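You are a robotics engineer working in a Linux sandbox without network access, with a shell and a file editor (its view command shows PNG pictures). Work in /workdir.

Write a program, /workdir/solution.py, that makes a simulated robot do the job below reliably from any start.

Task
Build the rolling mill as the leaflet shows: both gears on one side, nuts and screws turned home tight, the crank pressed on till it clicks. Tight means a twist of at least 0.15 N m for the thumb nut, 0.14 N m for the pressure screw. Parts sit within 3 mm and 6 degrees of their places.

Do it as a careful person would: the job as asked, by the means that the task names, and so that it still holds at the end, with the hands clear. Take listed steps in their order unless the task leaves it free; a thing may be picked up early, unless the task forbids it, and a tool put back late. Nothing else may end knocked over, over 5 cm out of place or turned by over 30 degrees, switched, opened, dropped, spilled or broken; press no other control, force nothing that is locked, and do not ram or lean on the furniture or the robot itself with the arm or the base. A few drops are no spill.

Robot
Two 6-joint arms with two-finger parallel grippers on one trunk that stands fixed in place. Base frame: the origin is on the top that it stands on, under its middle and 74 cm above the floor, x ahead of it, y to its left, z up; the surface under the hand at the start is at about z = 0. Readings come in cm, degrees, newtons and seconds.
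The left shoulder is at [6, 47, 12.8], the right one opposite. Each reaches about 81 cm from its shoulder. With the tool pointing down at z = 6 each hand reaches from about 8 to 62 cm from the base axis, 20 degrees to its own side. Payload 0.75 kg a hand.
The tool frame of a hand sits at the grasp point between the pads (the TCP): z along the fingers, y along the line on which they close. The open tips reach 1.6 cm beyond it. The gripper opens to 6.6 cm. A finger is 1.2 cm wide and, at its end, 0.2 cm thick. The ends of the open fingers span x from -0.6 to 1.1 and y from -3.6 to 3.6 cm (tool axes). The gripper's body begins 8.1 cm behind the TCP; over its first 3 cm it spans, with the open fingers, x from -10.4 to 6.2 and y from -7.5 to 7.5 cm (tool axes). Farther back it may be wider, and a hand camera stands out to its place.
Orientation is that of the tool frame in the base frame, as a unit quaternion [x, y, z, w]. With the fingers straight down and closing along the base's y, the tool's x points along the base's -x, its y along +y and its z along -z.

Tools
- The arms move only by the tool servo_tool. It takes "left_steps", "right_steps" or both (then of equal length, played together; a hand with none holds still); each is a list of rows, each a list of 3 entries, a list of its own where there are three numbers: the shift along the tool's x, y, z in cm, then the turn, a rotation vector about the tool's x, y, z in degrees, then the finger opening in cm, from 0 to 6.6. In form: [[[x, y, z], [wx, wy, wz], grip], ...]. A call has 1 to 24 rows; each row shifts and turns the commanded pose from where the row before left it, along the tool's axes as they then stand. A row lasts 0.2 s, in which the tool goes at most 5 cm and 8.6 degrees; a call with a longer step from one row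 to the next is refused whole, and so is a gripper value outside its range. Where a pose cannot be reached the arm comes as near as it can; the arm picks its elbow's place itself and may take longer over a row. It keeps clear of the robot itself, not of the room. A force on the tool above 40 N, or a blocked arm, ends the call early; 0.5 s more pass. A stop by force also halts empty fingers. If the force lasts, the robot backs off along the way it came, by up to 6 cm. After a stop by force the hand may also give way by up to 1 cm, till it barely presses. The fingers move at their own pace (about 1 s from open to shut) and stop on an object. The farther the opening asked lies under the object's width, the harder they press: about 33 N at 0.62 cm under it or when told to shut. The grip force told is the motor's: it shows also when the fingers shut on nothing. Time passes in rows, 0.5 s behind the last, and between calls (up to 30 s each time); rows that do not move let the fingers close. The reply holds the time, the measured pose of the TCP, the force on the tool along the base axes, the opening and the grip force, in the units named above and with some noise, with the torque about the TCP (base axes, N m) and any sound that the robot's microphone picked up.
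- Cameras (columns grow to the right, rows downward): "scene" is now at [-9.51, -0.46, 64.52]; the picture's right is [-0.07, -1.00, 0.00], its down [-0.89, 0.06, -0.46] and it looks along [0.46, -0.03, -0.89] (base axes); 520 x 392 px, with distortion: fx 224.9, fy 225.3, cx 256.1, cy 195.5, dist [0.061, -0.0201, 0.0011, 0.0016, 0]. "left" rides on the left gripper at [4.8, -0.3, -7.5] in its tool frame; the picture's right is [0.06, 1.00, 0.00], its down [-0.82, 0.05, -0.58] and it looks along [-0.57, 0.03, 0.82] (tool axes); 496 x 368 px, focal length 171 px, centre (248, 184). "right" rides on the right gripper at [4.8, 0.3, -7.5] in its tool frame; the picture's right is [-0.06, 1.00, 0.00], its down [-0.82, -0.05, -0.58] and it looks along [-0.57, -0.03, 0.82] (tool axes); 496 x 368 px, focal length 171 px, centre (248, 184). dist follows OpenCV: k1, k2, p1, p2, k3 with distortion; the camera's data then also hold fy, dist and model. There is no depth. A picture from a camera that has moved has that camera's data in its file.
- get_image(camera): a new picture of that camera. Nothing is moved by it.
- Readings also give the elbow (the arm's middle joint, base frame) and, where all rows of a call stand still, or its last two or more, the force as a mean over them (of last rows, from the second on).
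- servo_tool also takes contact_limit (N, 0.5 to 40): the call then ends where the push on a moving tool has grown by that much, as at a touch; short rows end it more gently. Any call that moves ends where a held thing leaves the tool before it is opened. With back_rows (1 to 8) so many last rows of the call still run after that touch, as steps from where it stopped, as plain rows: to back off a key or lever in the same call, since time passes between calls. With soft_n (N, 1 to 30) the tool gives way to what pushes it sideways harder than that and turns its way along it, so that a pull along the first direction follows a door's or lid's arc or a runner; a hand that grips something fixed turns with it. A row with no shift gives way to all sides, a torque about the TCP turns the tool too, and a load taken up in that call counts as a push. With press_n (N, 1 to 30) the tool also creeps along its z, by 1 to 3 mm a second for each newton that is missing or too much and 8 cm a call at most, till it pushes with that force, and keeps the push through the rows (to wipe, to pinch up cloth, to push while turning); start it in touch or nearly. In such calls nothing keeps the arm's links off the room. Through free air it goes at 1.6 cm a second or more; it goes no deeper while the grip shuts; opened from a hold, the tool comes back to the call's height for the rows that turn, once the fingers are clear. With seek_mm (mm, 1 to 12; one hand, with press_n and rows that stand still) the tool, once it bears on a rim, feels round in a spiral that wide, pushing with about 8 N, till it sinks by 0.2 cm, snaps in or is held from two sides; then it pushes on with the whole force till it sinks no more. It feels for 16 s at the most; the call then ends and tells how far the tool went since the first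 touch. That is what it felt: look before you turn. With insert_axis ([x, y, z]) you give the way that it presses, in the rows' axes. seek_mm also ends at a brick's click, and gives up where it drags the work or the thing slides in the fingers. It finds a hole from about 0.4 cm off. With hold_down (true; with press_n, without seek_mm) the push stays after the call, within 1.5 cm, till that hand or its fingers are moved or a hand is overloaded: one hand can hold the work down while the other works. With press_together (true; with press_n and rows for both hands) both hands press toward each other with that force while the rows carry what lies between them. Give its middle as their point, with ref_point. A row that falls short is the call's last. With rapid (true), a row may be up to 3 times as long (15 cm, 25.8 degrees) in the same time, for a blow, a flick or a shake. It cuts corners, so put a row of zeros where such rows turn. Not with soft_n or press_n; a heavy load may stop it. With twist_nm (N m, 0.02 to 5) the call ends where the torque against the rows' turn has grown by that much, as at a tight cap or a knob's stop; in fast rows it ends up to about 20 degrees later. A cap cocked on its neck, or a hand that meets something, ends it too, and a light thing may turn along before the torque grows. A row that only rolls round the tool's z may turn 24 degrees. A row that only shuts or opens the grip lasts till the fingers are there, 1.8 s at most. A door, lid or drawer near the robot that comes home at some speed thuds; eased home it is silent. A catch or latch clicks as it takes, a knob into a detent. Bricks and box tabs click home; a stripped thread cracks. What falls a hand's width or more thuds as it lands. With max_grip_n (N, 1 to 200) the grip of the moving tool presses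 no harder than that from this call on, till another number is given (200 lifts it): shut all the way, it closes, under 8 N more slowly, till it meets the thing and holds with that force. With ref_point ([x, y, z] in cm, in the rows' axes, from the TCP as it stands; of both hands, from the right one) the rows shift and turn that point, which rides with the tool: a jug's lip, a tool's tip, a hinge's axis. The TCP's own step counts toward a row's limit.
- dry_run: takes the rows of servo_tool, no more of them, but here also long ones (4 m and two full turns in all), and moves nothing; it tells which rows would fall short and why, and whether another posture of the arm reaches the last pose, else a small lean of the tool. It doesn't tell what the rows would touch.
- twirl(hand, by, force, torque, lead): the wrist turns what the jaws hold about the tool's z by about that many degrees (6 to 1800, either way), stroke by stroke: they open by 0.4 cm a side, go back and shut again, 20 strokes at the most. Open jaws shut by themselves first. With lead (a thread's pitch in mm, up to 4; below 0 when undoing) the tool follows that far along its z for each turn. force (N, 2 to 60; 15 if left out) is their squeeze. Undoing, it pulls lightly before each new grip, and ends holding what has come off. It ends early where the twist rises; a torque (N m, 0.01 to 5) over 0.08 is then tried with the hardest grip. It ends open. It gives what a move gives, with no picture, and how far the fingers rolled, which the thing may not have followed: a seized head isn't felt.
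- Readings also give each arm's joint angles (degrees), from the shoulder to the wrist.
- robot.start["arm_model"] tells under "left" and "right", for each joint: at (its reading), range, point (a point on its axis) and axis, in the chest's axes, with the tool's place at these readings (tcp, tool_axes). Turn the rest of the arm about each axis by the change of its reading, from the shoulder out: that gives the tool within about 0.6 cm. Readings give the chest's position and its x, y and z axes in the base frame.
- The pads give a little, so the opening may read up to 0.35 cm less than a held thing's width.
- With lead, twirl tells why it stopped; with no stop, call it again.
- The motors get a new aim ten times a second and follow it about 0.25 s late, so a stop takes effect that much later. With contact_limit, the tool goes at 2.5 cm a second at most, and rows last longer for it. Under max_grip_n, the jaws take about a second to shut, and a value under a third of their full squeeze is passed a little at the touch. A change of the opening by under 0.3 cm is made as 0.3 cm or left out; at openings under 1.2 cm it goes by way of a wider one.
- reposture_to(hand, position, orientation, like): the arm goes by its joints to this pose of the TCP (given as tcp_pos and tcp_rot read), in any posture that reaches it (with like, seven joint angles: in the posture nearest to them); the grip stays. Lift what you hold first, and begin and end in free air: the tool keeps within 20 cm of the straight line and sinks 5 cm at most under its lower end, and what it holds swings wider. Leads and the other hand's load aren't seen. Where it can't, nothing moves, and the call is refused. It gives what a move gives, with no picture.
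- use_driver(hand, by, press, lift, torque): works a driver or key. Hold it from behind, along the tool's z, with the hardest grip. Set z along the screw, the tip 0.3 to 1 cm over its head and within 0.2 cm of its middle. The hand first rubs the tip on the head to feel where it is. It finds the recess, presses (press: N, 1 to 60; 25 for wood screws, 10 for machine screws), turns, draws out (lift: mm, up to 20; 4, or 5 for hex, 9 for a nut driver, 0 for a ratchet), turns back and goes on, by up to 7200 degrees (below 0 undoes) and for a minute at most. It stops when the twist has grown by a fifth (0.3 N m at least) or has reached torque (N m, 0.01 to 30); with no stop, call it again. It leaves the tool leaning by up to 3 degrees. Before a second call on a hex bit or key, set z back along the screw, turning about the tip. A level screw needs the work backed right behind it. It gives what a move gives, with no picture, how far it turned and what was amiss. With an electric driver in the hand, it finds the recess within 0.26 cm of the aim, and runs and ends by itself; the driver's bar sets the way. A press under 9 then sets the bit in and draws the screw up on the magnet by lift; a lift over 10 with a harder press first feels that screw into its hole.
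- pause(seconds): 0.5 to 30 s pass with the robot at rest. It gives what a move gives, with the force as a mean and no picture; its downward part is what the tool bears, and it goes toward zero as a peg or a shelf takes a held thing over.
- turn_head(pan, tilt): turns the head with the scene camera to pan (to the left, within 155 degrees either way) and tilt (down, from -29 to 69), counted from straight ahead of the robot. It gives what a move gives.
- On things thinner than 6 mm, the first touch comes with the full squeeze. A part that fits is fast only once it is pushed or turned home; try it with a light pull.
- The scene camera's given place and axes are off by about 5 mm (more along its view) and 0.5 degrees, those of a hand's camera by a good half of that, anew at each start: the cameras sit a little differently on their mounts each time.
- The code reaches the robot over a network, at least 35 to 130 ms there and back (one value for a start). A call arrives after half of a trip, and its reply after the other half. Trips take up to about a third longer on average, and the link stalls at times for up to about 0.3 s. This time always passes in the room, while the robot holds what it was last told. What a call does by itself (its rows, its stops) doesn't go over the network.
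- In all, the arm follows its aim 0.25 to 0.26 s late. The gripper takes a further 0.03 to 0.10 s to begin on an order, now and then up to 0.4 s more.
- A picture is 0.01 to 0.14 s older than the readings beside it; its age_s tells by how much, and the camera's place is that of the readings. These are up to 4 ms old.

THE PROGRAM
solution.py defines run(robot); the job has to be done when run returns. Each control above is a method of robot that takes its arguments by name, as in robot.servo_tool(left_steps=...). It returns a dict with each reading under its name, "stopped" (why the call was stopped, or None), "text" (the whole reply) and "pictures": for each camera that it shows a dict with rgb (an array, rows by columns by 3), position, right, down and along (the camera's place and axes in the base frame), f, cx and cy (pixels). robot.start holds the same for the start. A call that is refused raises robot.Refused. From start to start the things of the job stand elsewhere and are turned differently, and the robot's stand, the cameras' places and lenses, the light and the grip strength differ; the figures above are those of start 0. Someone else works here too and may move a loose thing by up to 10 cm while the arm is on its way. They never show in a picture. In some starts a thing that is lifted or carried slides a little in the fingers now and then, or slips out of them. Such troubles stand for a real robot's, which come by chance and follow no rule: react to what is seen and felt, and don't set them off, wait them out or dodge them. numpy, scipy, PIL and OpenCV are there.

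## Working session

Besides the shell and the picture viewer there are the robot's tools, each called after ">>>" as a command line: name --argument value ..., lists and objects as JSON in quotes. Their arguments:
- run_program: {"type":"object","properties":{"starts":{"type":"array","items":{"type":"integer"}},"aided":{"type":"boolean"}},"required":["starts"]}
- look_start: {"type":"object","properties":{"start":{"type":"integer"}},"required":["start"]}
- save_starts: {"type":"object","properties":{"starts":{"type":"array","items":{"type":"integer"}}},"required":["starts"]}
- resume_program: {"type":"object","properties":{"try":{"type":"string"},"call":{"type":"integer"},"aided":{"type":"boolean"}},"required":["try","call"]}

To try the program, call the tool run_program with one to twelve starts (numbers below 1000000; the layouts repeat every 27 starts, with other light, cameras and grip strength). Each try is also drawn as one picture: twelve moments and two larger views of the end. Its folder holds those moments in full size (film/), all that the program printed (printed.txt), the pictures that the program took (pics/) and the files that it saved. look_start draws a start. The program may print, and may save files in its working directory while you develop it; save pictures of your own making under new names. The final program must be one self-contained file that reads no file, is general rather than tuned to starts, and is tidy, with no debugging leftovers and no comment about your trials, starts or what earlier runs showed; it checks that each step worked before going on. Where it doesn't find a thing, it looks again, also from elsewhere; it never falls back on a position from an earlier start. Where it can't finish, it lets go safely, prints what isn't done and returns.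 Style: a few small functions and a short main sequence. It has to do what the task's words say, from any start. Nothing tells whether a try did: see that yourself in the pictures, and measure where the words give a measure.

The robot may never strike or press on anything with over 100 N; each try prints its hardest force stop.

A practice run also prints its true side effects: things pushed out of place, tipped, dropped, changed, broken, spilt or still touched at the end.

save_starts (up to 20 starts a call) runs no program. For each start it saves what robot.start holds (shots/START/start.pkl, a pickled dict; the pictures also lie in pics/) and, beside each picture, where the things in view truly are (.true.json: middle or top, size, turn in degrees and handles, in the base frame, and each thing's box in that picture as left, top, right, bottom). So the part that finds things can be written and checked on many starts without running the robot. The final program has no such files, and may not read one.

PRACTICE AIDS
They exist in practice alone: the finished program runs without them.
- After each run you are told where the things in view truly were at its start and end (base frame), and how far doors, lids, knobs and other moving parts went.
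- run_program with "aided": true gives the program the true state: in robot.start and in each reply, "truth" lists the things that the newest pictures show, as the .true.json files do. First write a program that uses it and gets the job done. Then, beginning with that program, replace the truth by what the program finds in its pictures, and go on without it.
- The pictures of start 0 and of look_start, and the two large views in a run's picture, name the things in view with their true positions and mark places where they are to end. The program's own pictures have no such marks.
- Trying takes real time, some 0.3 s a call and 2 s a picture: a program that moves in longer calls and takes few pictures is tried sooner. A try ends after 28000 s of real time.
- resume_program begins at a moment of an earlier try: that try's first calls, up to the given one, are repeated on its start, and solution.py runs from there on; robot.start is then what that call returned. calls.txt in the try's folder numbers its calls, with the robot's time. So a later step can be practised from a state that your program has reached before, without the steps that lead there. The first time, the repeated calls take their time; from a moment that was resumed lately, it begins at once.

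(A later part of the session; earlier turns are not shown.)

```bash
cd /workdir && cat src/d_arm.py src/e_find.py
```

```text
# ---------------------------------------------------------------- the arms

UPPER_ARM, FOREARM, HAND, ELBOW_OFFSET = 30.594, 30., 19.97, np.arctan(.2)
LOWEST, HIGHEST, SLACK = np.radians([[-170, -101, 24, -160, 9, -170], [170, 68, 176, 160, 124, 170], [2, 2, 9, 8, 3, 5]])
DEAD_BAND, MOST_DROOP = np.radians([[.15, .62, .36, .15, .18, .2], [0, 1.5, 1.5, 0, .7, 0]])
CALIBRATION_SPREAD = np.r_[np.radians([1.2, .5, .5, 3, 2, 2.5]), .8, .6, .1, np.radians([.2, .2]),
                           .04, .04, .04, np.radians([.15, .15, .15])]
OPEN = 6.6
PAD, TIP, CAMERA = np.array([[.37, 0, .93], [.37, 0, 1.63], [4.8, 0, -7.5]])  # in the tool's axes


def about(axis, radians):
    return cv2.Rodrigues(axis * radians)[0]


def down(x, y, z, heading=0, lean=0):
    """A tool pose with the fingers down, leaning by `lean` toward `heading`, where its camera looks."""
    return shift(x, y, z) @ turn(z=heading) @ turn(y=180 - lean)


class Arm:
    """One arm. It learns where its tool truly is, and leads each joint through its friction."""

    def __init__(self, robot, side, last_seen):
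        self.robot, self.side, self.sign, self.last_seen = robot, side, 1 if side == 'left' else -1, last_seen
        self.shoulder = np.add(robot.start['chest position'], robot.start['arm_model'][side]['point'][1])
        self.errors, self.sightings = np.zeros(len(CALIBRATION_SPREAD)), []
        self.note(robot.start)
        self.aim, self.goal, self.droop, self.way = self.q, self.q, np.zeros(6), np.zeros(6)
        self.grip, self.load, self.width, self.wood = OPEN, None, 0, None
        self.told_mount = self.mount = inv(self.forward(self.q)) @ Picture(robot.start['pictures'][side]).T

    # Kinematics as read from the motors.

    def forward(self, q):
        waist, forearm = about(Z, q[0]), about(Y, q[1] + q[2])
        wrist = self.elbow(q) + waist @ forearm[:, 2] * FOREARM
        R = waist @ forearm @ about(Z, q[3]) @ about(Y, q[4]) @ about(Z, q[5])
        return pose(wrist + HAND * R[:, 2], R)

    def elbow(self, q):
        return self.shoulder + about(Z, q[0]) @ about(Y, q[1] + ELBOW_OFFSET)[:, 2] * UPPER_ARM

    def backward(self, T, near):
        """The joint angles for a tool pose, with the wrist turned like `near`."""
        x, y, z = wrist = T[:3, 3] - HAND * T[:3, 2] - self.shoulder
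        bend = np.arccos(np.clip((wrist @ wrist - UPPER_ARM ** 2 - FOREARM ** 2) / (2 * UPPER_ARM * FOREARM), -1, 1))
        lift = np.arctan2(np.hypot(x, y), z) - np.arctan2(FOREARM * np.sin(bend), UPPER_ARM + FOREARM * np.cos(bend))
        R = (about(Z, np.arctan2(y, x)) @ about(Y, lift + bend)).T @ T[:3, :3]
        sign = 1 if R[0, 2] * np.cos(near[3]) + R[1, 2] * np.sin(near[3]) >= 0 else -1
        roll, pitch = np.arctan2(sign * R[1, 2], sign * R[0, 2]), sign * np.arccos(np.clip(R[2, 2], -1, 1))
        rest = (about(Z, roll) @ about(Y, pitch)).T @ R
        return np.array([np.arctan2(y, x), lift - ELBOW_OFFSET, bend + ELBOW_OFFSET, roll, pitch,
                         np.arctan2(rest[1, 0], rest[0, 0])])

    # True kinematics: the joints' zero errors, their sag and a shift of the base are added.

    def joint_errors(self, q, errors):
        reach = np.sin(q[1] + q[2])
        return errors[:6] + np.r_[0, errors[9] * (reach + np.sin(q[1] + ELBOW_OFFSET) - 1.3), errors[10] * (reach - .8), 0, 0, 0]

    def tool_at(self, q, errors):
        return pose(errors[6:9]) @ self.forward(q + self.joint_errors(q, errors))

    def camera_at(self, q, errors):
        return self.tool_at(q, errors) @ self.mount @ twist(errors[11:])

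    def joints_for(self, T, near=np.zeros(6)):
        q = self.backward(pose(-self.errors[6:9]) @ T, near)
        return q - self.joint_errors(q - self.errors[:6], self.errors)

    def within_reach(self, q, slack=0):
        """Inside the joints' ranges or no farther out than now, with the left elbow kept in from the wall."""
        inside = (np.minimum(LOWEST, self.goal - .01) + slack < q) & (q < np.maximum(HIGHEST, self.goal + .01) - slack)
        wall = max(abs(self.shoulder[1]) + 8, self.elbow(self.goal)[1] + .2) - 25 * np.min(slack).clip(max=0)
        return inside.all() and self.elbow(q)[1] < wall

    def gap_to_base(self, q, points):
        """How far points of the hand are from the space round the arm's base that the robot keeps it out of."""
        x, y, z = (move(self.forward(q), points) - self.shoulder * (1 - Z)).T
        return np.max([np.hypot(x, y) - 11.2, .25 * x - .97 * self.sign * y - 10.05, z - 9], 0).min()

    @property
    def tool(self):
        return self.tool_at(self.q, self.errors)

    def calibrate(self, q, camera, at):
        """Learns the errors from one more true camera pose, which was measured on a thing at `at`."""
        self.sightings.append((q, inv(camera) @ pose(at), pose(-np.array(at))))

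        def misfit(errors):
            gaps = [untwist(A @ self.camera_at(joints, errors) @ B) for joints, B, A in self.sightings]
            return np.r_[np.ravel(gaps / np.repeat([.05, .004], 3)), errors / CALIBRATION_SPREAD]
        self.errors = least_squares(misfit, self.errors, x_scale=CALIBRATION_SPREAD, loss='soft_l1', f_scale=2,
                                    max_nfev=6).x

    # Readings and pictures.

    def note(self, reply):
        self.reply, self.opening = reply, reply[self.side + '_opening']
        T = pose(reply[self.side + '_tcp_pos'], Rotation.from_quat(reply[self.side + '_tcp_rot']).as_matrix())
        self.q = self.backward(T, np.radians(reply[self.side + '_joint angles'][1:]) * -self.sign)
        return reply

    def look(self):
        picture = Picture(self.robot.get_image(camera=self.side)['pictures'][self.side])
        picture.q = self.backward(picture.T @ inv(self.told_mount), self.q)
        picture.T, picture.tool = self.camera_at(picture.q, self.errors), self.tool_at(picture.q, self.errors)
        covered = picture.silhouette(fingers(self.opening), picture.T @ inv(self.mount))
        covered[310:] = 1
        picture.free = cv2.erode(1 - covered, np.ones((5, 5), np.uint8), borderValue=0)
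        self.wood = picture.wood_tone() if self.wood is None else self.wood
        picture.read_colours(self.wood)
        return picture

    def find_mount(self):
        """Measures where the camera truly sits on the hand, from the open fingers' edges."""
        picture = self.look()
        picture.T, picture.free, picture.shares = self.mount, np.ones_like(picture.free), None
        hand, match, _ = fit([picture], fingertips(self.opening), pose(), (.3, .3, .3, .004, .004, .004),
                          (10, 8, 8, 6, 6, 4, 3, 2, 1.5, 1, 1), pivot=pose())
        self.mount = inv(hand) @ self.mount
        return match

    # Motion.

    def line(self, start, T, step):
        """Joint angles along the straight way from the joint angles `start` to the tool pose T."""
        end, begin = self.joints_for(T, start), self.tool_at(start, self.errors)[:3, 3]
        count = int(max(norm(T[:3, 3] - begin) / step, np.degrees(np.abs(end - start)).max() / min(6, 4 * step))) + 1
        path = []
        for t in np.arange(1, count + 1) / count:
            q = start + t * (end - start)
            path.append(self.joints_for(pose(begin + t * (T[:3, 3] - begin), self.tool_at(q, self.errors)[:3, :3]), q))
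        return path

    def path(self, start, poses, step):
        path = [start]
        for T in poses:
            path += self.line(path[-1], T, step)
        return path[1:]

    def rows_to(self, aim):
        """The servo rows that take the commanded pose to these joint angles."""
        start, end = self.forward(self.aim), self.forward(aim)
        d = untwist(inv(start) @ end)
        count = int(max(norm(d[:3]) / 4.9, np.degrees(norm(d[3:])) / 8.5)) + 1
        self.aim = aim
        return [[(about(d[3:], -k / count) @ d[:3] / count).tolist(), np.degrees(d[3:] / count).tolist(), self.grip]
                for k in range(count)]

    def follow(self, path, learn=1, **options):
        """Moves through joint angles and learns from the miss: a small one is droop, the rest lies in the commanded pose."""
        rows, rest = [], self.droop - np.clip(self.droop, -MOST_DROOP, MOST_DROOP)
        self.aim, self.droop = self.aim + rest, self.droop - rest
        for q in path:
            self.way = np.clip(self.way + np.degrees(q - self.goal) / .15, -1, 1)
            rows += self.rows_to(q - self.droop + DEAD_BAND * self.way)
            self.goal = q
        arrived = self.play(rows, **options)
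        if learn and arrived:
            self.droop, self.goal = self.droop + learn * np.clip(self.q - self.goal, -.04, .04), self.q
        self.check_load()
        return arrived

    def play(self, rows, **options):
        """Tells whether all rows ran in full. If not, the robot has set the commanded pose to where the arm got."""
        for k in range(0, len(rows), 24):
            reply = self.note(self.robot.servo_tool(**{self.side + '_steps': rows[k:k + 24]}, **options))
            if reply['stopped'] or 'out of reach' in reply['text']:
                self.aim, self.goal, self.way = self.q - self.droop * (not reply['stopped']), self.q, np.zeros(6)
                return False
        return True

    def go(self, *poses, step=3., **options):
        path = self.path(self.goal, poses, step)
        if not all(self.within_reach(q, -.02) for q in path):
            raise Trouble(f'the {self.side} arm cannot reach there')
        return self.follow(path, **options)

    def set_grip(self, opening, **options):
        self.grip = float(np.clip(opening, 0, OPEN))
        self.play([[[0, 0, 0], [0, 0, 0], self.grip]], **options)

    def roll(self, degrees, rate=24, **options):
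        """Turns the last joint alone. Tells whether it got there."""
        count = int(abs(degrees) / rate) + 1
        self.aim, self.goal = (q + [0, 0, 0, 0, 0, np.radians(degrees)] for q in (self.aim, self.goal))
        return self.play([[[0, 0, 0], [0, 0, degrees / count], self.grip]] * count, **options)

    def twist(self):
        """The torque against a turn to the right about the fingers."""
        return -self.tool[:3, 2] @ self.reply[self.side + '_moment']

    def offset(self, T):
        """How far the load, or else the pads, are from where the tool pose T would have them."""
        return ((self.tool - T) @ np.r_[self.load.T[:3, 3] if self.load else PAD, 1])[:3]

    def aim_at(self, T, way, tolerance=.035):
        """Comes up to a pose along `way`, again and again till the joints' friction leaves the tool on that line."""
        side = unit(np.cross(way, T[:3, 3] - self.shoulder))
        for k in range(12):
            if not self.go(pose(.5 * side - 1.6 * way) @ T, pose(-.6 * way) @ T, T, step=.7, learn=max(.35, 1 / (k + 1))):
                raise Trouble(f'something stops the {self.side} arm')
            if norm(np.cross(self.offset(T), way)) < tolerance + .004 * k and abs(self.offset(T) @ way) < .15:
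                return

    def holds(self, width):
        return abs(self.opening + .1 - width) < .35

    def check_load(self):
        if self.load:
            self.last_seen[self.load.kind] = self.tool[:3, 3]
        if self.load and not self.holds(self.width):
            kind, self.load, self.width = self.load.kind, self.load if self.opening > .3 else None, self.opening + .1
            raise Trouble(f'the {kind} has slipped')


# ---------------------------------------------------------------- finding things

class Thing:
    def __init__(self, kind, T, score=1, shape=None):
        self.kind, self.shape, self.T, self.score = kind, shape or SHAPES[kind], T, score

    @property
    def centre(self):
        return move(self.T, self.shape.centre)

    def holds(self, points, margin=0):
        return self.shape.depth(move(inv(self.T), points)) > -margin


LEVEL, STILL = (2, 2, 2, 1e-4, 1e-4, .15), (.05, .05, .05, 1e-4, 1e-4, .003)
Look = namedtuple('Look', 'colours size mark ups alike')
LOOKS = {  # the colours, size and place of a patch that marks a part; what points up at rest; turns that change nothing
    'crank': Look([RED], .9, (6, 0, 4.6), [Y, -Y], [pose()]),
    'bridge': Look([TEAL, BRASS], 2, (0, 0, .7), [Z, -Z], spins(Z, 180)),
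    'drive roller': Look([PALE], 1.2, (0, 0, 0), [Z], spins(Y, 15)),
    'top roller': Look([PALE], 1.2, (0, 0, 0), [Z], spins(Y, 15)),
    'bearing': Look([BRONZE], 1, (0, 0, 1.7), [Z, -Z, X, Y], spins(Z, 180)),
    'nut': Look([BRASS], .6, (0, 0, .8), [Z, -Z, X], spins(Z, 15)),
    'block': Look([BLACK], .9, (0, 0, 1.4), [Z, -Z, X, Y, unit([.87, 0, 1])], spins(Z, 180)),
    'screw': Look([PALE, RED], .7, (0, 0, 5.3), [Z, -Z, X], spins(Z, 15)),
}


def raised(up):
    """The turn that makes this direction of a shape point up."""
    return inv(axes((0, 0, 0), up, Y if abs(up[1]) < .5 else Z))


def distinct(kind, poses):
    """These poses without those that are turned like an earlier one."""
    alike, kept = np.array(LOOKS[kind].alike)[:, :3, :3], []
    for T in poses:
        if all((T[:3, :3] @ alike * K[:3, :3]).sum((1, 2)).max() < 2.98 for K in kept):
            kept.append(T)
    return kept


def nearest_views(pictures, point, count=5):
    seeing = [p for p in pictures if p.sees(point + box(*[[-1.3, 1.3]] * 3)).all()]
    return sorted(seeing, key=lambda p: norm(p.T[:3, 3] - point))[:count]


def identify(kind, pictures, spot, *hints):
    """The pose that best explains a spot as this kind of part: at rest, or else tilted."""
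    look, shape, views = LOOKS[kind], SHAPES[kind], nearest_views(pictures, spot)
    if not views:
        return Thing(kind, pose(spot), 0)
    reach = max(1.25, 1.5 * look.size)
    offsets = lattice((reach, reach, reach), reach / 4.1)
    mark = pose(look.mark)
    rests = [distinct(kind, [pose(spot) @ S @ raised(up) @ inv(mark) for S in spins(Z, 15)]) for up in look.ups]
    found = [best_pose(views, shape, guesses, offsets, spread=LEVEL) for guesses in rests]
    T, plain = max(found, key=lambda f: f[1])
    tilts = [F @ mark @ turn(*RNG.normal(0, 20, 3)) @ inv(mark) for F, _ in found + [(T, 0)] * 3 for _ in range(20)]
    tilted, better = max(best_pose(views, shape, tilts, offsets / 2, 6), best_pose(views, shape, [T, *hints], offsets / 4),
                         key=lambda f: f[1])
    return Thing(kind, tilted, better) if better > plain + .05 else Thing(kind, T, plain)


def choose(kind, count, pictures, spots, known, least):
    """Up to so many parts of a kind at these spots, apart from each other and from known things."""
    found, best = [], []
    for spot in spots[:count + 5]:
        if not any(thing.holds([spot], .3)[0] and thing.score > .45 for thing in found):
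            found.append(identify(kind, pictures, spot))
    for thing in sorted(found, key=lambda t: -t.score):
        taken = any(other.holds([thing.centre, move(thing.T, LOOKS[kind].mark)]).any() for other in known + best)
        if thing.score > least and not taken and move(thing.T, thing.shape.corners)[:, 2].min() > -.5:
            best.append(thing)
    return best


def find(kind, count, pictures, known):
    """Up to so many parts of a kind on the table."""
    look, known = LOOKS[kind], [thing for thing in known if thing.shape.colours[0] not in (TABLE, WOOD)]
    grid = np.mgrid[-6:52:.5, -42:42:.5, .5:7.1:.5].transpose(1, 2, 3, 0)
    spots = colour_spots(pictures, look.colours, look.size, grid, [move(t.T, s) for t in known for s in t.shape.solids])
    parts = choose(kind, count, pictures, spots, known, .25)
    return [part for part in parts if move(part.T, part.shape.corners)[:, 2].min() < 1.6][:count]


def find_astray(kind, place, pictures, known):
    """A part that lies on the frame, out of its place."""
    look, grid = LOOKS[kind], np.mgrid[-11:11:.5, -12:12:.5, 2:21:.5].transpose(1, 2, 3, 0) + place[:3, 3] * (1 - Z)
    confusing = look.colours + [BRASS, BRONZE] * (BRASS in look.colours or BRONZE in look.colours)
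    solids = [move(t.T, s) for t in known for s, colour in zip(t.shape.solids, t.shape.colours) if colour in confusing]
    spots = [move(place, look.mark) + Z, *colour_spots(pictures, look.colours, look.size, grid, solids)]
    return choose(kind, 1, pictures, spots, known, .4)[:1]


def name_rollers(rollers, pictures):
    """The drive roller is the one with a splined end."""
    if len(rollers) < 2:
        return []
    spline = Shape(SHAPES['drive roller'].solids[-1:], PALE)
    top, drive = sorted(rollers, key=lambda r: contrast(nearest_views(pictures, move(r.T, spline.centre)), spline, r.T))
    return [top, Thing('drive roller', drive.T, drive.score)]


def is_gone(thing, pictures):
    views = nearest_views(pictures, thing.centre)
    return len(views) > 1 and best_pose(views, thing.shape, [thing.T], lattice((.3, .3, 0), .1))[1] < .25


def refind(thing, pictures, doubt, **options):
    """Fits a thing that is within about so many centimetres along each axis of where it is believed to be."""
    middle = pose(thing.centre)
    guesses = [middle @ turn(*RNG.normal(0, [doubt[2], doubt[2], 3 * doubt[0] - 2 * doubt[2]])) @ inv(middle) @ thing.T for _ in range(8)]
    T, _ = best_pose(pictures, thing.shape, guesses, lattice(doubt, doubt[0] / 6), reaches=(6, 4, 3, 2, 1.5, 1), **options)
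    return max((fit(pictures, thing.shape, start, **options) for start in (T, thing.T)), key=lambda f: f.match + f.evidence)


FIXTURES = {  # where to search for the big things: middle and reach of the search, and turns
    'frame': ((18, 0), (12, 12), range(-90, 90, 10)),
    'fittings board': ((14, -23), (8, 8), range(-180, 180, 10)),
    'roller board': ((14, 23), (8, 8), range(-180, 180, 10)),
    'leaflet': ((46, 0), (8, 24), range(-36, 37, 12)),
}


def find_fixture(kind, picture):
    middle, reach, yaws = FIXTURES[kind]
    guesses = [pose(p + [*middle, 0]) @ turn(z=yaw) for p in lattice((*reach, 0), 4) for yaw in yaws]
    return Thing(kind, *best_pose([picture], SHAPES[kind], guesses, lattice((2, 2, 0), .4), 999 if kind == 'leaflet' else 8,
                                  spread=(5, 5, 1e-3, 1e-4, 1e-4, .2), reaches=(8, 6, 4, 3, 2, 1, 1)))
```

```bash
cd /workdir && cat src/f_plan.py src/g_bench.py
```

```text
# ---------------------------------------------------------------- planning

class Room:
    """Tells how far something is from a set of things."""

    def __init__(self, things):
        self.things, self.bodies = things, [(thing.shape, inv(thing.T), thing.centre) for thing in things]
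        self.skin = np.vstack([move(thing.T, thing.shape.skin) for thing in things])

    def distance(self, points, enough=2.):
        for shape, back, centre in self.bodies:
            near = points[((points - centre) ** 2).sum(1) < (shape.radius + enough) ** 2]
            if len(near):
                enough = min(enough, -shape.depth(move(back, near)).max())
        return enough

    def gap(self, shape, T):
        skin = move(inv(T), self.skin)
        skin = skin[((skin > shape.corners.min(0) - 2) & (skin < shape.corners.max(0) + 2)).all(1)]
        return self.distance(move(T, shape.skin), -shape.depth(skin).max(initial=-2))

    def arm_gap(self, arm, q, opening, load=None):
        """For the hand, what it holds and the forearm. An arm that cannot stand so has none."""
        if not arm.within_reach(q):
            return -9
        tool, shape = arm.tool_at(q, arm.errors), hand(round(opening, 1))
        forearm = self.distance(np.linspace(move(tool, -HAND * Z), arm.elbow(q), 8), 6) - 4
        return min(forearm, arm.gap_to_base(q, shape.skin), self.gap(shape, tool),
                   self.gap(load.shape, tool @ load.T) if load else 2)


PINCHES = {  # where the pads meet a part, the axis along which they close and its width there
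    'bearing': [((1.25, 0, 2.85), Y, 2.7), ((0, 0, .55), Y, 2.7), ((0, 0, 1.9), X, 3.11), ((0, 1.1, 2.4), X, 3.8)],
    'block': [((0, 0, 1.95), Y, 2.7), ((0, 0, 1.75), X, 3.11)],
    'drive roller': [((0, .3, 0), X, 3.4)],
    'top roller': [((0, .3, 0), X, 3.4)],
    'bridge': [((0, 0, 1.1), X, 2.72)],
    'nut': [((0, 0, 1.05), Y, 2.2), ((0, 0, 1.65), Y, 2.2), ((0, 0, .55), Y, 2.2)],
    'screw': [((0, 0, 5.4), Y, 3.), ((1.1, 0, 5.4), Z, 1.2), ((0, 0, 3), Y, .8), ((0, 0, 1.2), Y, .8)],
    'crank': [((2.8, 0, 1.485), Z, .71)],
}
Grip = namedtuple('Grip', 'G width cost')  # G: the tool's pose in the part's axes
Hold = namedtuple('Hold', 'cost T opening')  # T: the part's pose, of those that are alike


@lru_cache(None)
def grips(kind):
    part = Room([Thing(kind, pose())])
    ways = []
    for rank, (point, closing, width) in enumerate(PINCHES[kind]):
        for lean, flip in product(spins(Y, 10), spins(Z, 180)):
            G = axes(point, np.roll(closing, 1), closing) @ lean @ flip @ pose(-PAD)
            in_view = move(inv(G), Z if kind == 'crank' else SHAPES[kind].centre)[0].clip(-1, 1)
            eye = move(G, CAMERA)
            shank_hidden = kind == 'screw' and SHAPES[kind].hides(eye, [[0, 0, 2.8] + .4 * unit(eye * (1 - Z))])[0]
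            ways.append(Grip(G, width, .7 * rank + .2 * (1 - in_view) + 1.5 * shank_hidden))
    return [grip for grip in ways if part.gap(hand(round(grip.width + .3, 1)), grip.G) > 0]


class Site:
    """Where a part lies or goes, `out` being its way out of there, and how it can be held there.

    The hand needs one of the `spares` in opening, the `least` gap to other things and room to draw `back`.
    All costs are weighed by `care`."""

    def __init__(self, kind, T, out, room, spares=(1.4,), least=.05, back=5.5, care=1, alike=None):
        self.kind, self.T, self.out, self.room = kind, T, out, room
        self.spares, self.least, self.back, self.care = spares, least, back, care
        self.poses, self.holds = T @ np.array(alike or LOOKS[kind].alike), {}
        G, costs = np.array([grip.G for grip in grips(kind)]), np.array([grip.cost for grip in grips(kind)])
        lean = np.degrees(np.arccos(np.clip(-G[:, :3, 2] @ self.poses[:, 2, :3].T, -1, 1)))
        slope = G[:, :3, 1] @ self.poses[:, 2, :3].T
        costs = (lean / 35) ** 2 + 8 * slope ** 2 + costs[:, None]
        self.costs = np.where((lean < 66) & (costs < 9), care * costs, np.inf)

    def clearance(self, arm, tool, opening):
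        gap = 2
        for T in [tool @ shift(z=-self.back * k) for k in (0, 1, .3, .6)] + [pose(self.out * k / 3) @ tool for k in (1, 2, 3)]:
            q = arm.joints_for(T)
            gap = min(gap, self.room.arm_gap(arm, q, opening)) if arm.within_reach(q, SLACK) else -9
            if gap < self.least:
                break
        return gap

    def hold(self, arm, k):
        """The best way for this arm to hold the part here in its grip number k."""
        if (arm, k) not in self.holds:
            grip, best, ways, usable = grips(self.kind)[k], Hold(np.inf, None, 0), [], self.costs[k] < np.inf
            for T, cost in zip(self.poses[usable], self.costs[k][usable]):
                q = arm.joints_for(pose(self.out) @ T @ grip.G)
                if arm.within_reach(q, SLACK):
                    strain = 3 * np.exp((SLACK - np.minimum(q - LOWEST, HIGHEST - q)) / .12).sum() + (q[5] / 6) ** 2
                    ways.append(Hold(cost + self.care * strain, T, 0))
            for way, (n, spare) in product(sorted(ways, key=lambda w: w.cost), enumerate(self.spares)):
                if way.cost + .3 * n < best.cost - .1:
                    gap = self.clearance(arm, way.T @ grip.G, grip.width + spare)
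                    cost = way.cost + .3 * n + 5 * max(.35 - gap, 0) + 25 * max(.05 - gap, 0)
                    if gap >= self.least and cost < best.cost:
                        best = Hold(cost, way.T, grip.width + spare)
            self.holds[arm, k] = best
        return self.holds[arm, k]


Carry = namedtuple('Carry', 'cost arm grip start end', defaults=[None] * 4)


def plan_carry(arms, first, second, limit):
    """The best arm and grip that fit both sites, if any cost less than the limit."""
    best, ahead = Carry(limit), second.costs.min(1)
    bounds = first.costs.min(1) + ahead
    for k, arm in product(np.argsort(bounds), arms):
        if bounds[k] < best.cost and first.hold(arm, k).cost + ahead[k] < best.cost:
            cost = first.hold(arm, k).cost + second.hold(arm, k).cost
            if cost < best.cost:
                best = Carry(cost, arm, grips(first.kind)[k], first.hold(arm, k), second.hold(arm, k))
    return best


def free_places(shape, turns, room, near):
    """Poses for a shape on the bare table: near a point and with room about them first, each in the next few turns."""
    clutter, turns = Room([thing for thing in room.things if thing.kind != 'table']), cycle(turns)
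    spots = [(clutter.distance(p + box([0], [0], [.2, 6, 12]), 5), p) for p in lattice((20, 36, 0), 2) + [24, 0, 0]]
    spots = [p for free, p in sorted(spots, key=lambda s: norm(s[1] - near) - 3 * s[0]) if free > 2.5]
    for spot in spots[:60]:
        for R in islice(turns, 3):
            T = pose(spot - np.r_[move(R, shape.centre)[:2], move(R, shape.corners)[:, 2].min()]) @ R
            if clutter.gap(shape, T) > 1.2:
                yield T


def resting_places(kind, room, near):
    """Poses in which a part stays when it is let go, the upright ones first."""
    for up in [up for up in LOOKS[kind].ups if up[2] >= 0 and not (kind == 'screw' and up[2])]:
        turns = [turn(z=k * 137.5) @ raised(up) for k in range(34)]
        yield from islice(free_places(SHAPES[kind], turns, room, near), 90)


def prospect(arms, site, goal):
    """The cost of holding a part at a site so that it could at least be turned as its goal needs."""
    ahead = goal.costs.min(1)
    return min(site.hold(arm, k).cost + ahead[k] for arm in arms for k in np.argsort(site.costs.min(1) + ahead)[:6])


def plan_stopover(arms, source, goal, limit):
    """The best carry to a place on the table from where the part can go on to its goal, or at least lies better."""
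    best, patience = Carry(limit), np.inf
    for T in resting_places(source.kind, source.room, goal.T[:3, 3]):
        site, patience = Site(source.kind, T, 3 * Z, source.room), patience - 1
        there = plan_carry(arms, source, site, best.cost - goal.costs.min())
        if there.arm:
            onward = plan_carry(arms, goal, site, min(best.cost - there.cost, 20))
            if onward.arm:
                best, patience = there._replace(cost=there.cost + onward.cost), min(patience, 20)
            elif there.cost + 20 < best.cost:
                best = min(best, there._replace(cost=there.cost + 20 + prospect(arms, site, goal)), key=lambda c: c.cost)
        if patience == 0:
            break
    return best


def plan_way(arm, room, goal, opening, load):
    """Tool poses that lead the arm to the goal clear of everything: over the top, if need be after random side steps."""
    start = arm.tool_at(arm.goal, arm.errors)
    ends = [(T[:3, 3], room.arm_gap(arm, arm.joints_for(T, q), opening, load)) for T, q in ((start, arm.goal), (goal, np.zeros(6)))]

    def clear(first, *poses):
        path = arm.path(arm.joints_for(first), poses, 1.2)
        for q in RNG.permutation(path):
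            p = arm.tool_at(q, arm.errors)[:3, 3]
            if room.arm_gap(arm, q, opening, load) < min([margin] + [max(g, -1) - .15 + norm(p - at) / 8 for at, g in ends]):
                return False
        return True

    for margin, growth in product((1.3, .8, .4) if ends[1][1] > -.3 else (), range(12)):
        if not growth:
            trees = [[start]], [[goal]]
        there, back = trees[0][-1], trees[1][-1]
        for z in np.arange(min(there[-1][2, 3], back[-1][2, 3]), 36, 3):
            top = [shift(z=z - T[2, 3]) @ T for T in (there[-1], back[-1]) if z > T[2, 3] + 1]
            if clear(there[-1], *top, back[-1]):
                return there[1:] + top + back[::-1]
        for ways in trees:
            for way in [ways[k] for k in RNG.integers(len(ways), size=30)]:
                via = pose(RNG.normal(2 * Z + 3 * unit(arm.shoulder - way[-1][:3, 3]), 3)) @ way[-1] @ turn(*RNG.normal(0, 8, 3))
                if clear(way[-1], via):
                    ways.append(way + [via])
                    break
    raise Trouble(f'the {arm.side} arm has no clear way')


# ---------------------------------------------------------------- the bench

Step = namedtuple('Step', 'kind place out rest')  # in the frame's axes; a part is let go `rest` along its way out
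STEPS = [
    Step('bearing', shift(0, -4.4, 7), 8.6 * Z, .5), Step('bearing', shift(0, 4.4, 7), 8.6 * Z, .5),
    Step('drive roller', shift(0, 0, 8.7), 3.3 * Z, .2),
    Step('bearing', shift(0, -4.4, 10.4), 5.2 * Z, .1), Step('bearing', shift(0, 4.4, 10.4), 5.2 * Z, .1),
    Step('top roller', shift(0, 0, 12.1), 3.3 * Z, .2),
    Step('block', shift(0, -4.4, 12.8), 1.8 * Z, .2), Step('block', shift(0, 4.4, 12.8), 1.8 * Z, .2),
    Step('bridge', shift(0, 0, 15.6), 2.2 * Z, 0),
    Step('nut', shift(2.6, -4.4, 17), .8 * Z, .5), Step('nut', shift(-2.6, 4.4, 17), .8 * Z, .5),
    Step('screw', shift(0, -4.4, 15), 2.4 * Z, .7), Step('screw', shift(0, 4.4, 15), 2.4 * Z, .7),
    Step('crank', shift(0, -6.2, 8.65) @ turn(x=90) @ turn(z=-90), -1.5 * Y, .1),
]
SURVEY_VIEWS = [(9, 6, 0), (9, -6, 0), (0, -6, 0), (0, 6, 0), (-9, 2, 0), (-10, -6, 0), (-7, -6, 90), (-5, 4, 70),
                (0, 0, -170), (5, 5, -90), (5, -6, -90)]
FRAME_VIEWS = [(4.5, 22, 17, 100, 0), (0, 17, 13, 90, 10), (0, 14, 22, 60, 10), (0, 4.4, 22.5, 0, 0),
               (0, 4.4, 22, 90, 0), (0, 4.4, 22, 160, 0)]


class Bench:
    """The arms and what is known of the table: the big things, the loose parts and the steps that are done."""

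    def __init__(self, robot):
        self.robot, self.loose, self.done, self.last_seen = robot, [], [], {}
        self.arms = [Arm(robot, side, self.last_seen) for side in ('left', 'right')]
        self.fixtures = {kind: Thing(kind, pose()) for kind in ('table', 'robot')}

    @property
    def frame(self):
        return self.fixtures['frame']

    def built(self):
        return [Thing(step.kind, self.frame.T @ step.place) for step in self.done]

    def things(self):
        return [*self.fixtures.values(), *self.built(), *self.loose]

    def room(self, arm=None, without=None):
        hands = [Thing('hand', other.tool, shape=hand(round(other.opening, 1))) for other in self.arms
                 if arm and other is not arm]
        return Room([thing for thing in self.things() if thing is not without] + hands)

    def arm_near(self, point):
        return min(self.arms, key=lambda arm: norm(arm.shoulder - point))

    # Getting about.

    def travel(self, arm, goal):
        for _ in range(3):
            way = plan_way(arm, self.room(arm), goal, max(arm.opening, arm.grip), arm.load)
            if all(arm.go(T, step=2 if arm.load else 3) for T in way):
                return
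        raise Trouble(f'something stops the {arm.side} arm')

    def park(self, arm):
        place = down(27, arm.sign * 32, 24, -arm.sign * 40)
        if norm(arm.tool[:3, 3] - place[:3, 3]) > 4:
            self.travel(arm, place)

    def take_turn(self, arm):
        for other in self.arms:
            if other is not arm and abs(other.tool[1, 3]) < 30:
                self.park(other)

    def views(self, arm, poses):
        """Pictures from those of the tool poses that the arm can get to."""
        self.take_turn(arm)
        for T in poses:
            if self.room(arm).arm_gap(arm, arm.joints_for(T), arm.grip) > 1:
                self.travel(arm, T)
                yield arm.look()

    # Looking.

    def overview(self):
        """Finds the big things with the scene camera, whose place the robot's own base plates tell."""
        picture = Picture(self.robot.get_image(camera='scene')['pictures']['scene'])
        base = fit([picture], SHAPES['robot'], pose(), (.5, .5, .5, .008, .008, .008), (5, 4, 3, 2, 1.5, 1, 1), pivot=pose())
        picture.T = inv(base.T) @ picture.T
        picture.read_colours(picture.wood_tone())
        for kind in FIXTURES:
            old = self.fixtures.get(kind)
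            still = score([picture], old.shape, fit([picture], old.shape, old.T, STILL)) if old else 0
            if not old or still < old.score - .15:
                seen = find_fixture(kind, picture)
                self.fixtures[kind] = seen if seen.score > still + .05 or not old else old

    def frame_views(self, arm):
        return [self.frame.T @ down(x, arm.sign * y, z, -arm.sign * heading, lean) for x, y, z, heading, lean in FRAME_VIEWS]

    def calibrate(self, arm):
        """Learns where the hand truly is from pictures of the frame."""
        arm.find_mount()
        frame = self.frame
        for picture in self.views(arm, self.frame_views(arm)):
            seen = refind(frame, [picture], [3 / (1 + len(arm.sightings))] * 3)
            if seen.match > .45:
                arm.calibrate(picture.q, frame.T @ inv(seen.T) @ picture.T, frame.centre)
        if len(arm.sightings) < 3:
            raise Trouble(f'the {arm.side} hand does not find the frame')

    def parts(self, kind):
        return [thing for thing in self.loose if thing.kind == kind]

    def missing(self, kind):
        return [step.kind for step in STEPS[len(self.done):]].count(kind) - len(self.parts(kind))

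    def survey(self, points):
        """Looks round these points, forgets the parts that are gone and finds those that are missing."""
        pictures = []
        for point in points:
            arm = self.arm_near(point)
            arm.grip = OPEN
            for x, y, heading in SURVEY_VIEWS:
                poses = [down(point[0] + x, point[1] - arm.sign * y, z, -arm.sign * heading) for z in (12, 17, 25)]
                pictures += islice(self.views(arm, poses), 1)
        self.loose = [thing for thing in self.loose if not is_gone(thing, pictures)]
        for kind in LOOKS:
            if 'roller' in kind and self.missing('drive roller') and self.missing('top roller'):
                self.loose += name_rollers(find('top roller', 2, pictures, self.things()), pictures)
            elif self.missing(kind):
                self.loose += find(kind, self.missing(kind), pictures, self.things())

    def search(self, kind):
        """Gives the loose parts of a kind. If none is known, looks farther and farther from where one was last."""
        boards = [thing.centre for name, thing in self.fixtures.items() if 'board' in name]
        elsewhere = [np.array([x, y, 0]) for x in (31, 12) for y in (-26, -8, 8, 26)]
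        last = self.last_seen.get(kind, self.fixtures['fittings board'].centre)
        for k, point in enumerate([last] + sorted(boards + elsewhere, key=lambda p: norm(p - last))):
            if not self.parts(kind):
                self.survey([point])
            if not self.parts(kind) and k == 0:
                pictures = [picture for arm in self.arms for picture in self.views(arm, self.frame_views(arm))]
                self.loose += find_astray(kind, self.frame.T @ STEPS[len(self.done)].place, pictures, self.things())
        if not self.parts(kind):
            raise Trouble(f'no {kind} is to be seen')
        return self.parts(kind)

    def examine(self, arm, thing):
        """Measures a loose part anew from close by. Gives the pictures."""
        x, y, z = thing.centre + Z * (5.5 + thing.shape.radius)
        poses = [down(x, y, z + up, -arm.sign * heading, lean) @ shift(x=back)
                 for up, lean, back in ((-1, 0, 4), (0, 0, 0), (2, 25, 0), (2, -25, 4), (6, 25, 0), (12, 25, 0))
                 for heading in (0, 90, -90, 170, 45, -45, 135, -135)]
        arm.grip, self.last_seen[thing.kind] = OPEN, thing.centre
        pictures = list(islice(self.views(arm, poses), 3))
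        seen = identify(thing.kind, pictures, move(thing.T, LOOKS[thing.kind].mark), thing.T)
        if seen.score < .25:
            self.loose.remove(thing)
            raise Trouble(f'the {thing.kind} is not where it was')
        thing.T, thing.score = seen.T, seen.score
        return pictures
```

```bash
cd /workdir && cat src/h_skills.py src/i_fasten.py src/y_main.py src/z_run.py
```

```text
# ---------------------------------------------------------------- handling parts

SEARCH = [(0, 0), (0, 0), (.11, 0), (-.11, 0), (0, .08), (0, -.08), (.22, 0), (-.22, 0), (.35, 0), (-.35, 0)]


def close_in(arm, tool):
    """Brings the open fingers to a pose and shuts them. Gives their opening."""
    for back, step in ((3, 1.5), (1.5, 1), (0, .7)):
        arm.go(tool @ shift(z=-back), step=step)
    arm.set_grip(0, max_grip_n=200)
    return arm.opening


def pick(bench, carry, thing, pictures):
    """Takes a loose part, after a last look at it from just before the fingers."""
    arm, grip, alike = carry.arm, carry.grip, inv(thing.T) @ carry.start.T
    bench.take_turn(arm)
    arm.grip = min(carry.start.opening, OPEN)
    bench.travel(arm, carry.start.T @ grip.G @ shift(z=-5))
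    picture = arm.look()
    thing.T = fit([picture] * 3 + pictures, thing.shape, thing.T, (.2, .2, .1, 1e-4, 1e-4, .02), (3, 2, 1.5, 1)).T
    bench.loose.remove(thing)
    if contrast([picture], thing.shape, thing.T) < .2:
        raise Trouble(f'the {thing.kind} is not where it was')
    tool = thing.T @ alike @ grip.G
    close_in(arm, tool)
    arm.load, arm.width = Thing(thing.kind, squared(inv(arm.tool) @ thing.T @ alike, grip)), grip.width
    if not arm.holds(grip.width):
        let_go(arm, carry.start.opening)
        raise Trouble(f'the fingers miss the {thing.kind}')
    arm.go(shift(z=1.5) @ tool, step=.6, learn=0)
    arm.go(shift(z=4) @ tool, step=1)
    measure_load(arm, arm.look())


def squared(G, grip):
    """The pose G of a part in the hand, after the pads have centred and squared it."""
    d = untwist(pose(-PAD) @ G @ grip.G @ pose(PAD)) * [1, 0, 1, 0, 1, 0]
    return pose(PAD) @ twist(d) @ pose(-PAD) @ inv(grip.G)


def measure_load(arm, picture):
    """Finds how the part lies in the fingers, and tells whether it shows so. It counts as slid only on clear evidence."""
    load, pads = arm.load, picture.tool @ pose(PAD)
    T = picture.tool @ load.T
    sway = {'screw': .03, 'crank': .01}.get(load.kind, 1e-4)
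    same = fit([picture], load.shape, T, (.1, .1, .05, sway, sway, sway), (3, 2, 1.5, 1), pivot=pads)
    slides = [*RNG.normal(0, (.3, .4, 7), (24, 3)), *RNG.normal(0, (.3, .4, 30), (24 * (same.match < .4), 3))]
    slides = [pads @ shift(x, 0, z) @ turn(y=a) @ inv(pads) @ T for x, z, a in slides]
    slid = max((fit([picture], load.shape, S, (.4, .1, .4, sway, .1, sway), (6, 4, 3, 2, 1.5, 1), pivot=pads)
                for S in slides), key=lambda f: f.match + f.evidence)
    best = slid if slid.match + slid.evidence > same.match + same.evidence + .2 else same
    load.T = inv(picture.tool) @ best.T
    return best.match + best.evidence > .5


def let_go(arm, opening, back=5):
    tool = arm.tool
    arm.set_grip(opening)
    arm.load = None
    arm.go(tool @ shift(z=-2), step=.7, learn=0)
    arm.go(tool @ shift(z=-back), step=1.5)


def put_down(bench, arm, T):
    bench.travel(arm, shift(z=3) @ T @ inv(arm.load.T))
    measure_load(arm, arm.look())
    thing, tool = Thing(arm.load.kind, T), T @ inv(arm.load.T)
    arm.go(shift(z=1.2) @ tool, step=1)
    arm.go(shift(z=-.2) @ tool, step=.4, learn=0)
    bench.loose.append(thing)
    let_go(arm, arm.width + 1.4)
    return thing


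def set_aside(bench, arm):
    """Lowers what the hand holds onto a free spot of the table, tilted as it is."""
    room, load = bench.room(arm), arm.load
    turns = [turn(z=yaw) @ pose(R=(arm.tool @ load.T)[:3, :3]) for yaw in (0, 45, -45, 90, -90)]
    for T in free_places(load.shape, turns, room, [29, 8 * arm.sign, 0]):
        tool = shift(z=.3) @ T @ inv(load.T)
        if Site(load.kind, T, 3 * Z, room).clearance(arm, tool, arm.opening + 1.4) > .1:
            bench.travel(arm, shift(z=4) @ tool)
            arm.go(tool, step=.6, learn=0, contact_limit=20)
            bench.loose.append(Thing(load.kind, T))
            return let_go(arm, arm.opening + 1.4)
    raise Trouble(f'there is no room for the {load.kind}')


def source_site(bench, part):
    return Site(part.kind, part.T, 3 * Z, bench.room(without=part), spares=(1.4, .7), least=-.15)


def clear_out(bench, part):
    """Takes a part that offers no proper grip in any way that the fingers fit round it, and lays it in the open."""
    site, corners, ways = source_site(bench, part), move(part.T, part.shape.corners), []
    middle = np.r_[part.centre[:2], corners[:, 2].min() + 1.2]
    for arm, heading, lean in product(bench.arms, range(0, 360, 10), range(-40, 41, 10)):
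        across = (corners - middle) @ down(0, 0, 0, heading)[:3, 1]
        tool = down(*middle, heading, lean) @ shift(y=(across.min() + across.max()) / 2) @ pose(-PAD)
        opening = min(np.ptp(across) + .8, OPEN)
        gap = min(site.clearance(arm, tool, opening), Room([part]).gap(hand(round(opening, 1)), tool), .35)
        ways.append((gap - (lean / 100) ** 2 - opening / 10, gap, arm, tool, opening))
    _, gap, arm, tool, opening = max(ways, key=lambda way: way[0])
    if gap < site.least:
        raise Trouble(f'no hand can get at the {part.kind}')
    bench.take_turn(arm)
    arm.grip = opening
    bench.travel(arm, tool @ shift(z=-5))
    bench.loose.remove(part)
    arm.width = close_in(arm, tool) + .1
    if arm.width < .5:
        raise Trouble(f'the fingers miss the {part.kind}')
    arm.load = Thing(part.kind, inv(tool) @ part.T)
    arm.go(shift(z=4) @ tool, step=.7, learn=0)
    set_aside(bench, arm)


def goal_site(bench, step):
    way = bench.frame.T[:3, :3] @ unit(step.out)
    needs = dict(spares=[0], least=.22, back=2, alike=spins(Z, 5)) if step.kind == 'crank' else dict(spares=[.8])
    return Site(step.kind, pose(way * step.rest) @ bench.frame.T @ step.place, way * (norm(step.out) - step.rest + 2),
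                bench.room(), care=2, **needs)


def fetch(bench, step):
    """Gets a part into a hand that can take it to its place, if need be by way of stopovers. Gives the last carry."""
    goal, parts = goal_site(bench, step), []
    for _ in range(6):
        parts = parts or bench.search(step.kind)
        carries = {part: plan_carry(bench.arms, source_site(bench, part), goal, 4) for part in parts}
        part = min(parts, key=lambda p: (carries[p].cost, norm(p.centre - goal.T[:3, 3]) - 20 * p.T[2, 2]))
        pictures = bench.examine(carries[part].arm or bench.arm_near(part.centre), part)
        source = source_site(bench, part)
        direct = plan_carry(bench.arms, source, goal, 60)
        stopover = plan_stopover(bench.arms, source, goal, direct.cost - 1.5) if direct.cost > 3 else Carry(0)
        if stopover.arm:
            pick(bench, stopover, part, pictures)
            parts = [put_down(bench, stopover.arm, stopover.end.T)]
        elif direct.arm:
            pick(bench, direct, part, pictures)
            return direct
        else:
            clear_out(bench, part)
            parts = []
    raise Trouble(f'no hand can bring the {step.kind} to its place')


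def sight(bench, arm, step, picture):
    """Measures how the part lies in the fingers. Gives the picture and where the frame stands as this hand sees it."""
    frame = Thing('bridged frame' if step.kind in ('nut', 'screw', 'crank') else 'frame', bench.frame.T)
    others = bench.built()
    if arm.load:
        if not measure_load(arm, picture):
            raise Trouble(f'the {step.kind} has slid in the fingers')
        others.append(Thing(arm.load.kind, picture.tool @ arm.load.T))
    same = fit([picture], frame.shape, frame.T, (.15, .15, .05, .003, .003, .01), others=others, pivot=frame.T @ shift(z=15))
    moved = refind(frame, [picture], (1, 1, 0), spread=LEVEL, others=others)
    if moved.match > max(same.match + .2, .55) and moved.evidence > same.evidence:
        bench.frame.T, same = moved.T, moved
    if same.match < .4:
        raise Trouble('the frame is not where it was')
    return picture, same.T


def insert(bench, step, carry):
    """Leads the held part into its place. Where it lands on a rim, it is lifted and aimed anew."""
    arm, entry, frame = carry.arm, norm(step.out), bench.frame.T
    place = step.place @ inv(goal_site(bench, step).T) @ carry.end.T
    miss = np.zeros(3)

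    def tool(height):
        return frame @ pose(unit(step.out) * height + miss) @ place @ inv(arm.load.T)

    def height():
        return ((inv(frame) @ arm.tool @ arm.load.T)[:3, 3] - place[:3, 3]) @ unit(step.out)

    room, above = bench.room(), [tool(entry + h) for h in range(2, 7)]
    bench.travel(arm, max(above, key=lambda T: min(1, room.arm_gap(arm, arm.joints_for(T), arm.width, arm.load))))
    surest = place[:3, 0] if step.kind == 'crank' else (place @ inv(arm.load.T))[:3, 1]
    for aside in SEARCH:
        miss = axes((0, 0, 0), step.out, surest)[:3, :2] @ aside
        arm.go(tool(entry + 1), step=1)
        _, frame = sight(bench, arm, step, arm.look())
        if np.degrees(norm(untwist(carry.grip.G @ arm.load.T)[3:])) > 6:
            raise Trouble(f'the {step.kind} has turned in the fingers')
        arm.aim_at(tool(entry + .25), -frame[:3, :3] @ unit(step.out))
        for depth in (.15, .8):
            arm.go(tool(entry - depth), step=.4, learn=0)
        if entry - height() > min(.35, (entry - step.rest) / 2):
            break
        arm.go(tool(entry + .9), step=1, learn=0)
        if height() < entry + .1:  # the thread has caught it
            break
    else:
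        raise Trouble(f'the {step.kind} does not go in')
    for h in np.arange(step.rest - .1, entry - .8, 2)[::-1]:
        arm.go(tool(h), step=.7, learn=0, contact_limit=20)
        if height() > h + .8:
            arm.go(tool(entry + 1), step=1, learn=0)
            raise Trouble(f'the {step.kind} sticks')
    return tool(0)


# ---------------------------------------------------------------- checking and fastening

def seat(bench, step, sights):
    """How far out of its place a part stands in these sights, and how clearly it shows."""
    frame, shape, out = bench.frame, SHAPES[step.kind], unit(step.out)
    for picture, seen in sights:
        picture.T = frame.T @ inv(seen) @ picture.T
    pictures, along = [picture for picture, _ in sights], frame.T @ axes(step.place[:3, 3], out, X)
    sway, tries = (.2, 40) if step.kind == 'crank' else (1e-4, 1)
    guesses = [frame.T @ pose(out * h) @ step.place @ twist(np.r_[0, 0, 0, RNG.normal(0, sway, 3)])
               for h in np.arange(0, norm(step.out), .4) for _ in range(tries)]
    T, _ = best_pose(pictures, shape, guesses, np.zeros((1, 3)), 22, spread=(.05, .05, .3, sway, sway, sway),
                     others=[frame] + bench.built()[:-1], pivot=along)
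    return (inv(along) @ T)[2, 3], contrast(pictures, shape, T)


def inspect(bench, step):
    """Looks at a place from the side and from above. Tells whether the part is in it."""
    arm = bench.arm_near((bench.frame.T @ step.place)[:3, 3])
    arm.grip = OPEN
    sights = [sight(bench, arm, step, picture) for picture in bench.views(arm, bench.frame_views(arm)[1:4])]
    height, clearness = seat(bench, step, sights)
    return clearness > .25 and height < (1.4 if step.kind == 'crank' else step.rest + .35)


KNOBS = {'nut': (2.2, 2.35), 'screw': (3., 6.5)}  # the knob's width and the tool's height over the part's place


def regrip(bench, arm, step, roll, offset=(0, 0, 0)):
    """Opens, rolls the wrist back and shuts on the knob. Gives the part's height."""
    width, up = KNOBS[step.kind]
    arm.set_grip(width + 1.6)
    arm.roll(roll - np.degrees(arm.goal[5]))
    picture, frame = sight(bench, arm, step, arm.look())
    tool = axes(move(frame @ step.place, up * Z), -Z, arm.tool[:3, 1]) @ pose(offset)
    if norm(arm.offset(tool) * [1, 1, .6]) > .15:
        arm.aim_at(tool, -Z, .07)
    arm.set_grip(0, max_grip_n=200)
    if not arm.holds(width):
        raise Trouble(f'the {step.kind} is not between the fingers')
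    return seat(bench, step, [(picture, frame)])[0]


def snug(bench, arm, step):
    """A short stroke with the knob deep in the pads. Gives the highest twist."""
    across = bench.frame.T @ down(*step.place[:3, 3], heading=12)
    regrip(bench, arm, step, np.degrees(arm.joints_for(across)[5]), (-PAD[0], 0, .35))
    slack, highest = arm.twist(), 0
    for _ in range(10):
        if highest < .32:
            arm.roll(2.5)
            highest = max(highest, arm.twist() - slack)
    return highest


def screw_home(bench, step):
    """Turns a nut or screw down, stroke by stroke, and pulls it tight."""
    (width, up), place = KNOBS[step.kind], (bench.frame.T @ step.place)[:3, 3]
    arm = bench.arm_near(place)
    arm.grip = width + 1.6
    bench.take_turn(arm)
    bench.travel(arm, down(*place + (up + 3) * Z, -arm.sign * 60))
    for _ in range(12):
        height = regrip(bench, arm, step, -165)
        if not arm.roll(330, 14, twist_nm=.15) and height < .35:
            break
    else:
        raise Trouble(f'the {step.kind} does not come home')
    twists = [snug(bench, arm, step)]
    while len(twists) < 3 and twists[-1] < .28:
        twists.append(snug(bench, arm, step))
    let_go(arm, width + 1.6)
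    if twists[-1] < .18:
        raise Trouble(f'the {step.kind} is not tight')


def set_fingertips(bench, arm, point, way):
    """Brings the shut fingertips up to a point, leaning so as to push along `way`. Gives that pose."""
    poses = [axes(point - .45 * way, slope * way - Z, side * np.cross(way, Z)) @ pose(-TIP)
             for slope in (.7, 1, .5) for side in (1, -1)]
    room = bench.room(arm)
    tool = max(poses, key=lambda T: min(1.5, room.arm_gap(arm, arm.joints_for(pose(-2 * way) @ T), 0)))
    arm.grip = 0
    bench.travel(arm, pose(-3 * way) @ tool)
    arm.go(pose(-1.5 * way) @ tool, step=.7)
    arm.go(pose(-.6 * way) @ tool, step=.4)
    return tool


def press_home(bench, holder, home):
    """One hand presses the crank on while the other backs the gear at the shaft's far end. Tells whether it clicks."""
    backer, way = next(arm for arm in bench.arms if arm is not holder), bench.frame.T[:3, 1]
    ways = {backer: -way, holder: way}
    tools = {backer: set_fingertips(bench, backer, move(bench.frame.T, (0, 7.3, 8.65)), -way), holder: home}
    leads, shaft, rocking = {backer: .6 * way, holder: 0 * way}, bench.frame.T @ shift(z=8.65), cycle([3, 6, 9, 6, 3, 0])
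    for _ in range(80):
        arm = backer if backer.offset(tools[backer]) @ way > 0 else holder
        push = -ways[arm] @ arm.reply[arm.side + '_force']
        if arm is holder and push > 24:
            tools[holder] = shaft @ turn(y=next(rocking)) @ inv(shaft) @ home
        astray = np.cross(way, np.cross(arm.offset(tools[arm]), way))
        leads[arm] += .15 * (push < 34) * ways[arm] - np.clip(.5 * astray, -.15, .15)
        stopped = not arm.go(pose(leads[arm]) @ tools[arm], learn=0)
        for each in bench.arms:
            each.note(arm.reply)
        clicked = any(sound in arm.reply['text'] for sound in ('snap', 'click'))
        if clicked or stopped:
            break
    for share, back in ((.5, 0), (0, .4)):
        for arm in (holder, backer):
            arm.go(pose(share * leads[arm] - back * ways[arm]) @ tools[arm], step=.7, learn=0)
    for arm in [backer] if clicked else bench.arms:
        arm.go(pose(-3 * ways[arm]) @ tools[arm], step=.7, learn=0)
    return clicked


# ---------------------------------------------------------------- the job

def clear_hands(bench):
    """Lays down whatever the hands hold and takes them out of the way."""
    for arm in bench.arms:
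        if arm.load:
            set_aside(bench, arm)
        elif arm.grip < arm.opening - .3:
            let_go(arm, arm.opening + 1.2)
    for arm in sorted(bench.arms, key=lambda arm: -arm.tool[2, 3]):
        bench.park(arm)


def prepare(bench, again):
    clear_hands(bench)
    bench.overview()
    for arm in bench.arms:
        bench.calibrate(arm)
    bench.survey([thing.centre for kind, thing in bench.fixtures.items() if 'board' in kind])


def assemble(bench, again, number):
    step, before, after = STEPS[number], STEPS[:number], STEPS[:number + 1]
    bench.done = after
    if not (again and inspect(bench, step)):
        bench.done = before
        carry = fetch(bench, step)
        insert(bench, step, carry)
        let_go(carry.arm, carry.arm.width + .8)
        bench.done = after
        if not inspect(bench, step):
            raise Trouble(f'the {step.kind} is not in its place')
    if step.kind in KNOBS:
        screw_home(bench, step)


def fit_crank(bench, again):
    """A loose crank slides off its shaft, so it stays in the hand till it has clicked."""
    if len(bench.done) < len(STEPS):
        carry = fetch(bench, STEPS[-1])
        if not press_home(bench, carry.arm, insert(bench, STEPS[-1], carry)):
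            raise Trouble('the crank does not click')
        bench.done = STEPS
        let_go(carry.arm, carry.arm.width + .8, back=2)


def persist(bench, action, *details):
    """Tries something several times. In between, the hands are cleared and the table is looked over anew."""
    for attempt in range(8):
        try:
            if attempt:
                clear_hands(bench)
                bench.overview()
            return action(bench, attempt > 0, *details)
        except (Trouble, bench.robot.Refused) as trouble:
            print('Hitch:', trouble)
    raise Trouble('too many hitches')


def run(robot):
    bench = Bench(robot)
    try:
        persist(bench, prepare)
        for number in range(len(STEPS) - 1):
            persist(bench, assemble, number)
        persist(bench, fit_crank)
        print('The mill is built.')
    except Trouble:
        print('Not done:', ', '.join(step.kind for step in STEPS[len(bench.done):]))
    try:
        persist(bench, lambda bench, again: clear_hands(bench))
    except Trouble:
        print('Not done: the hands are not parked')
```

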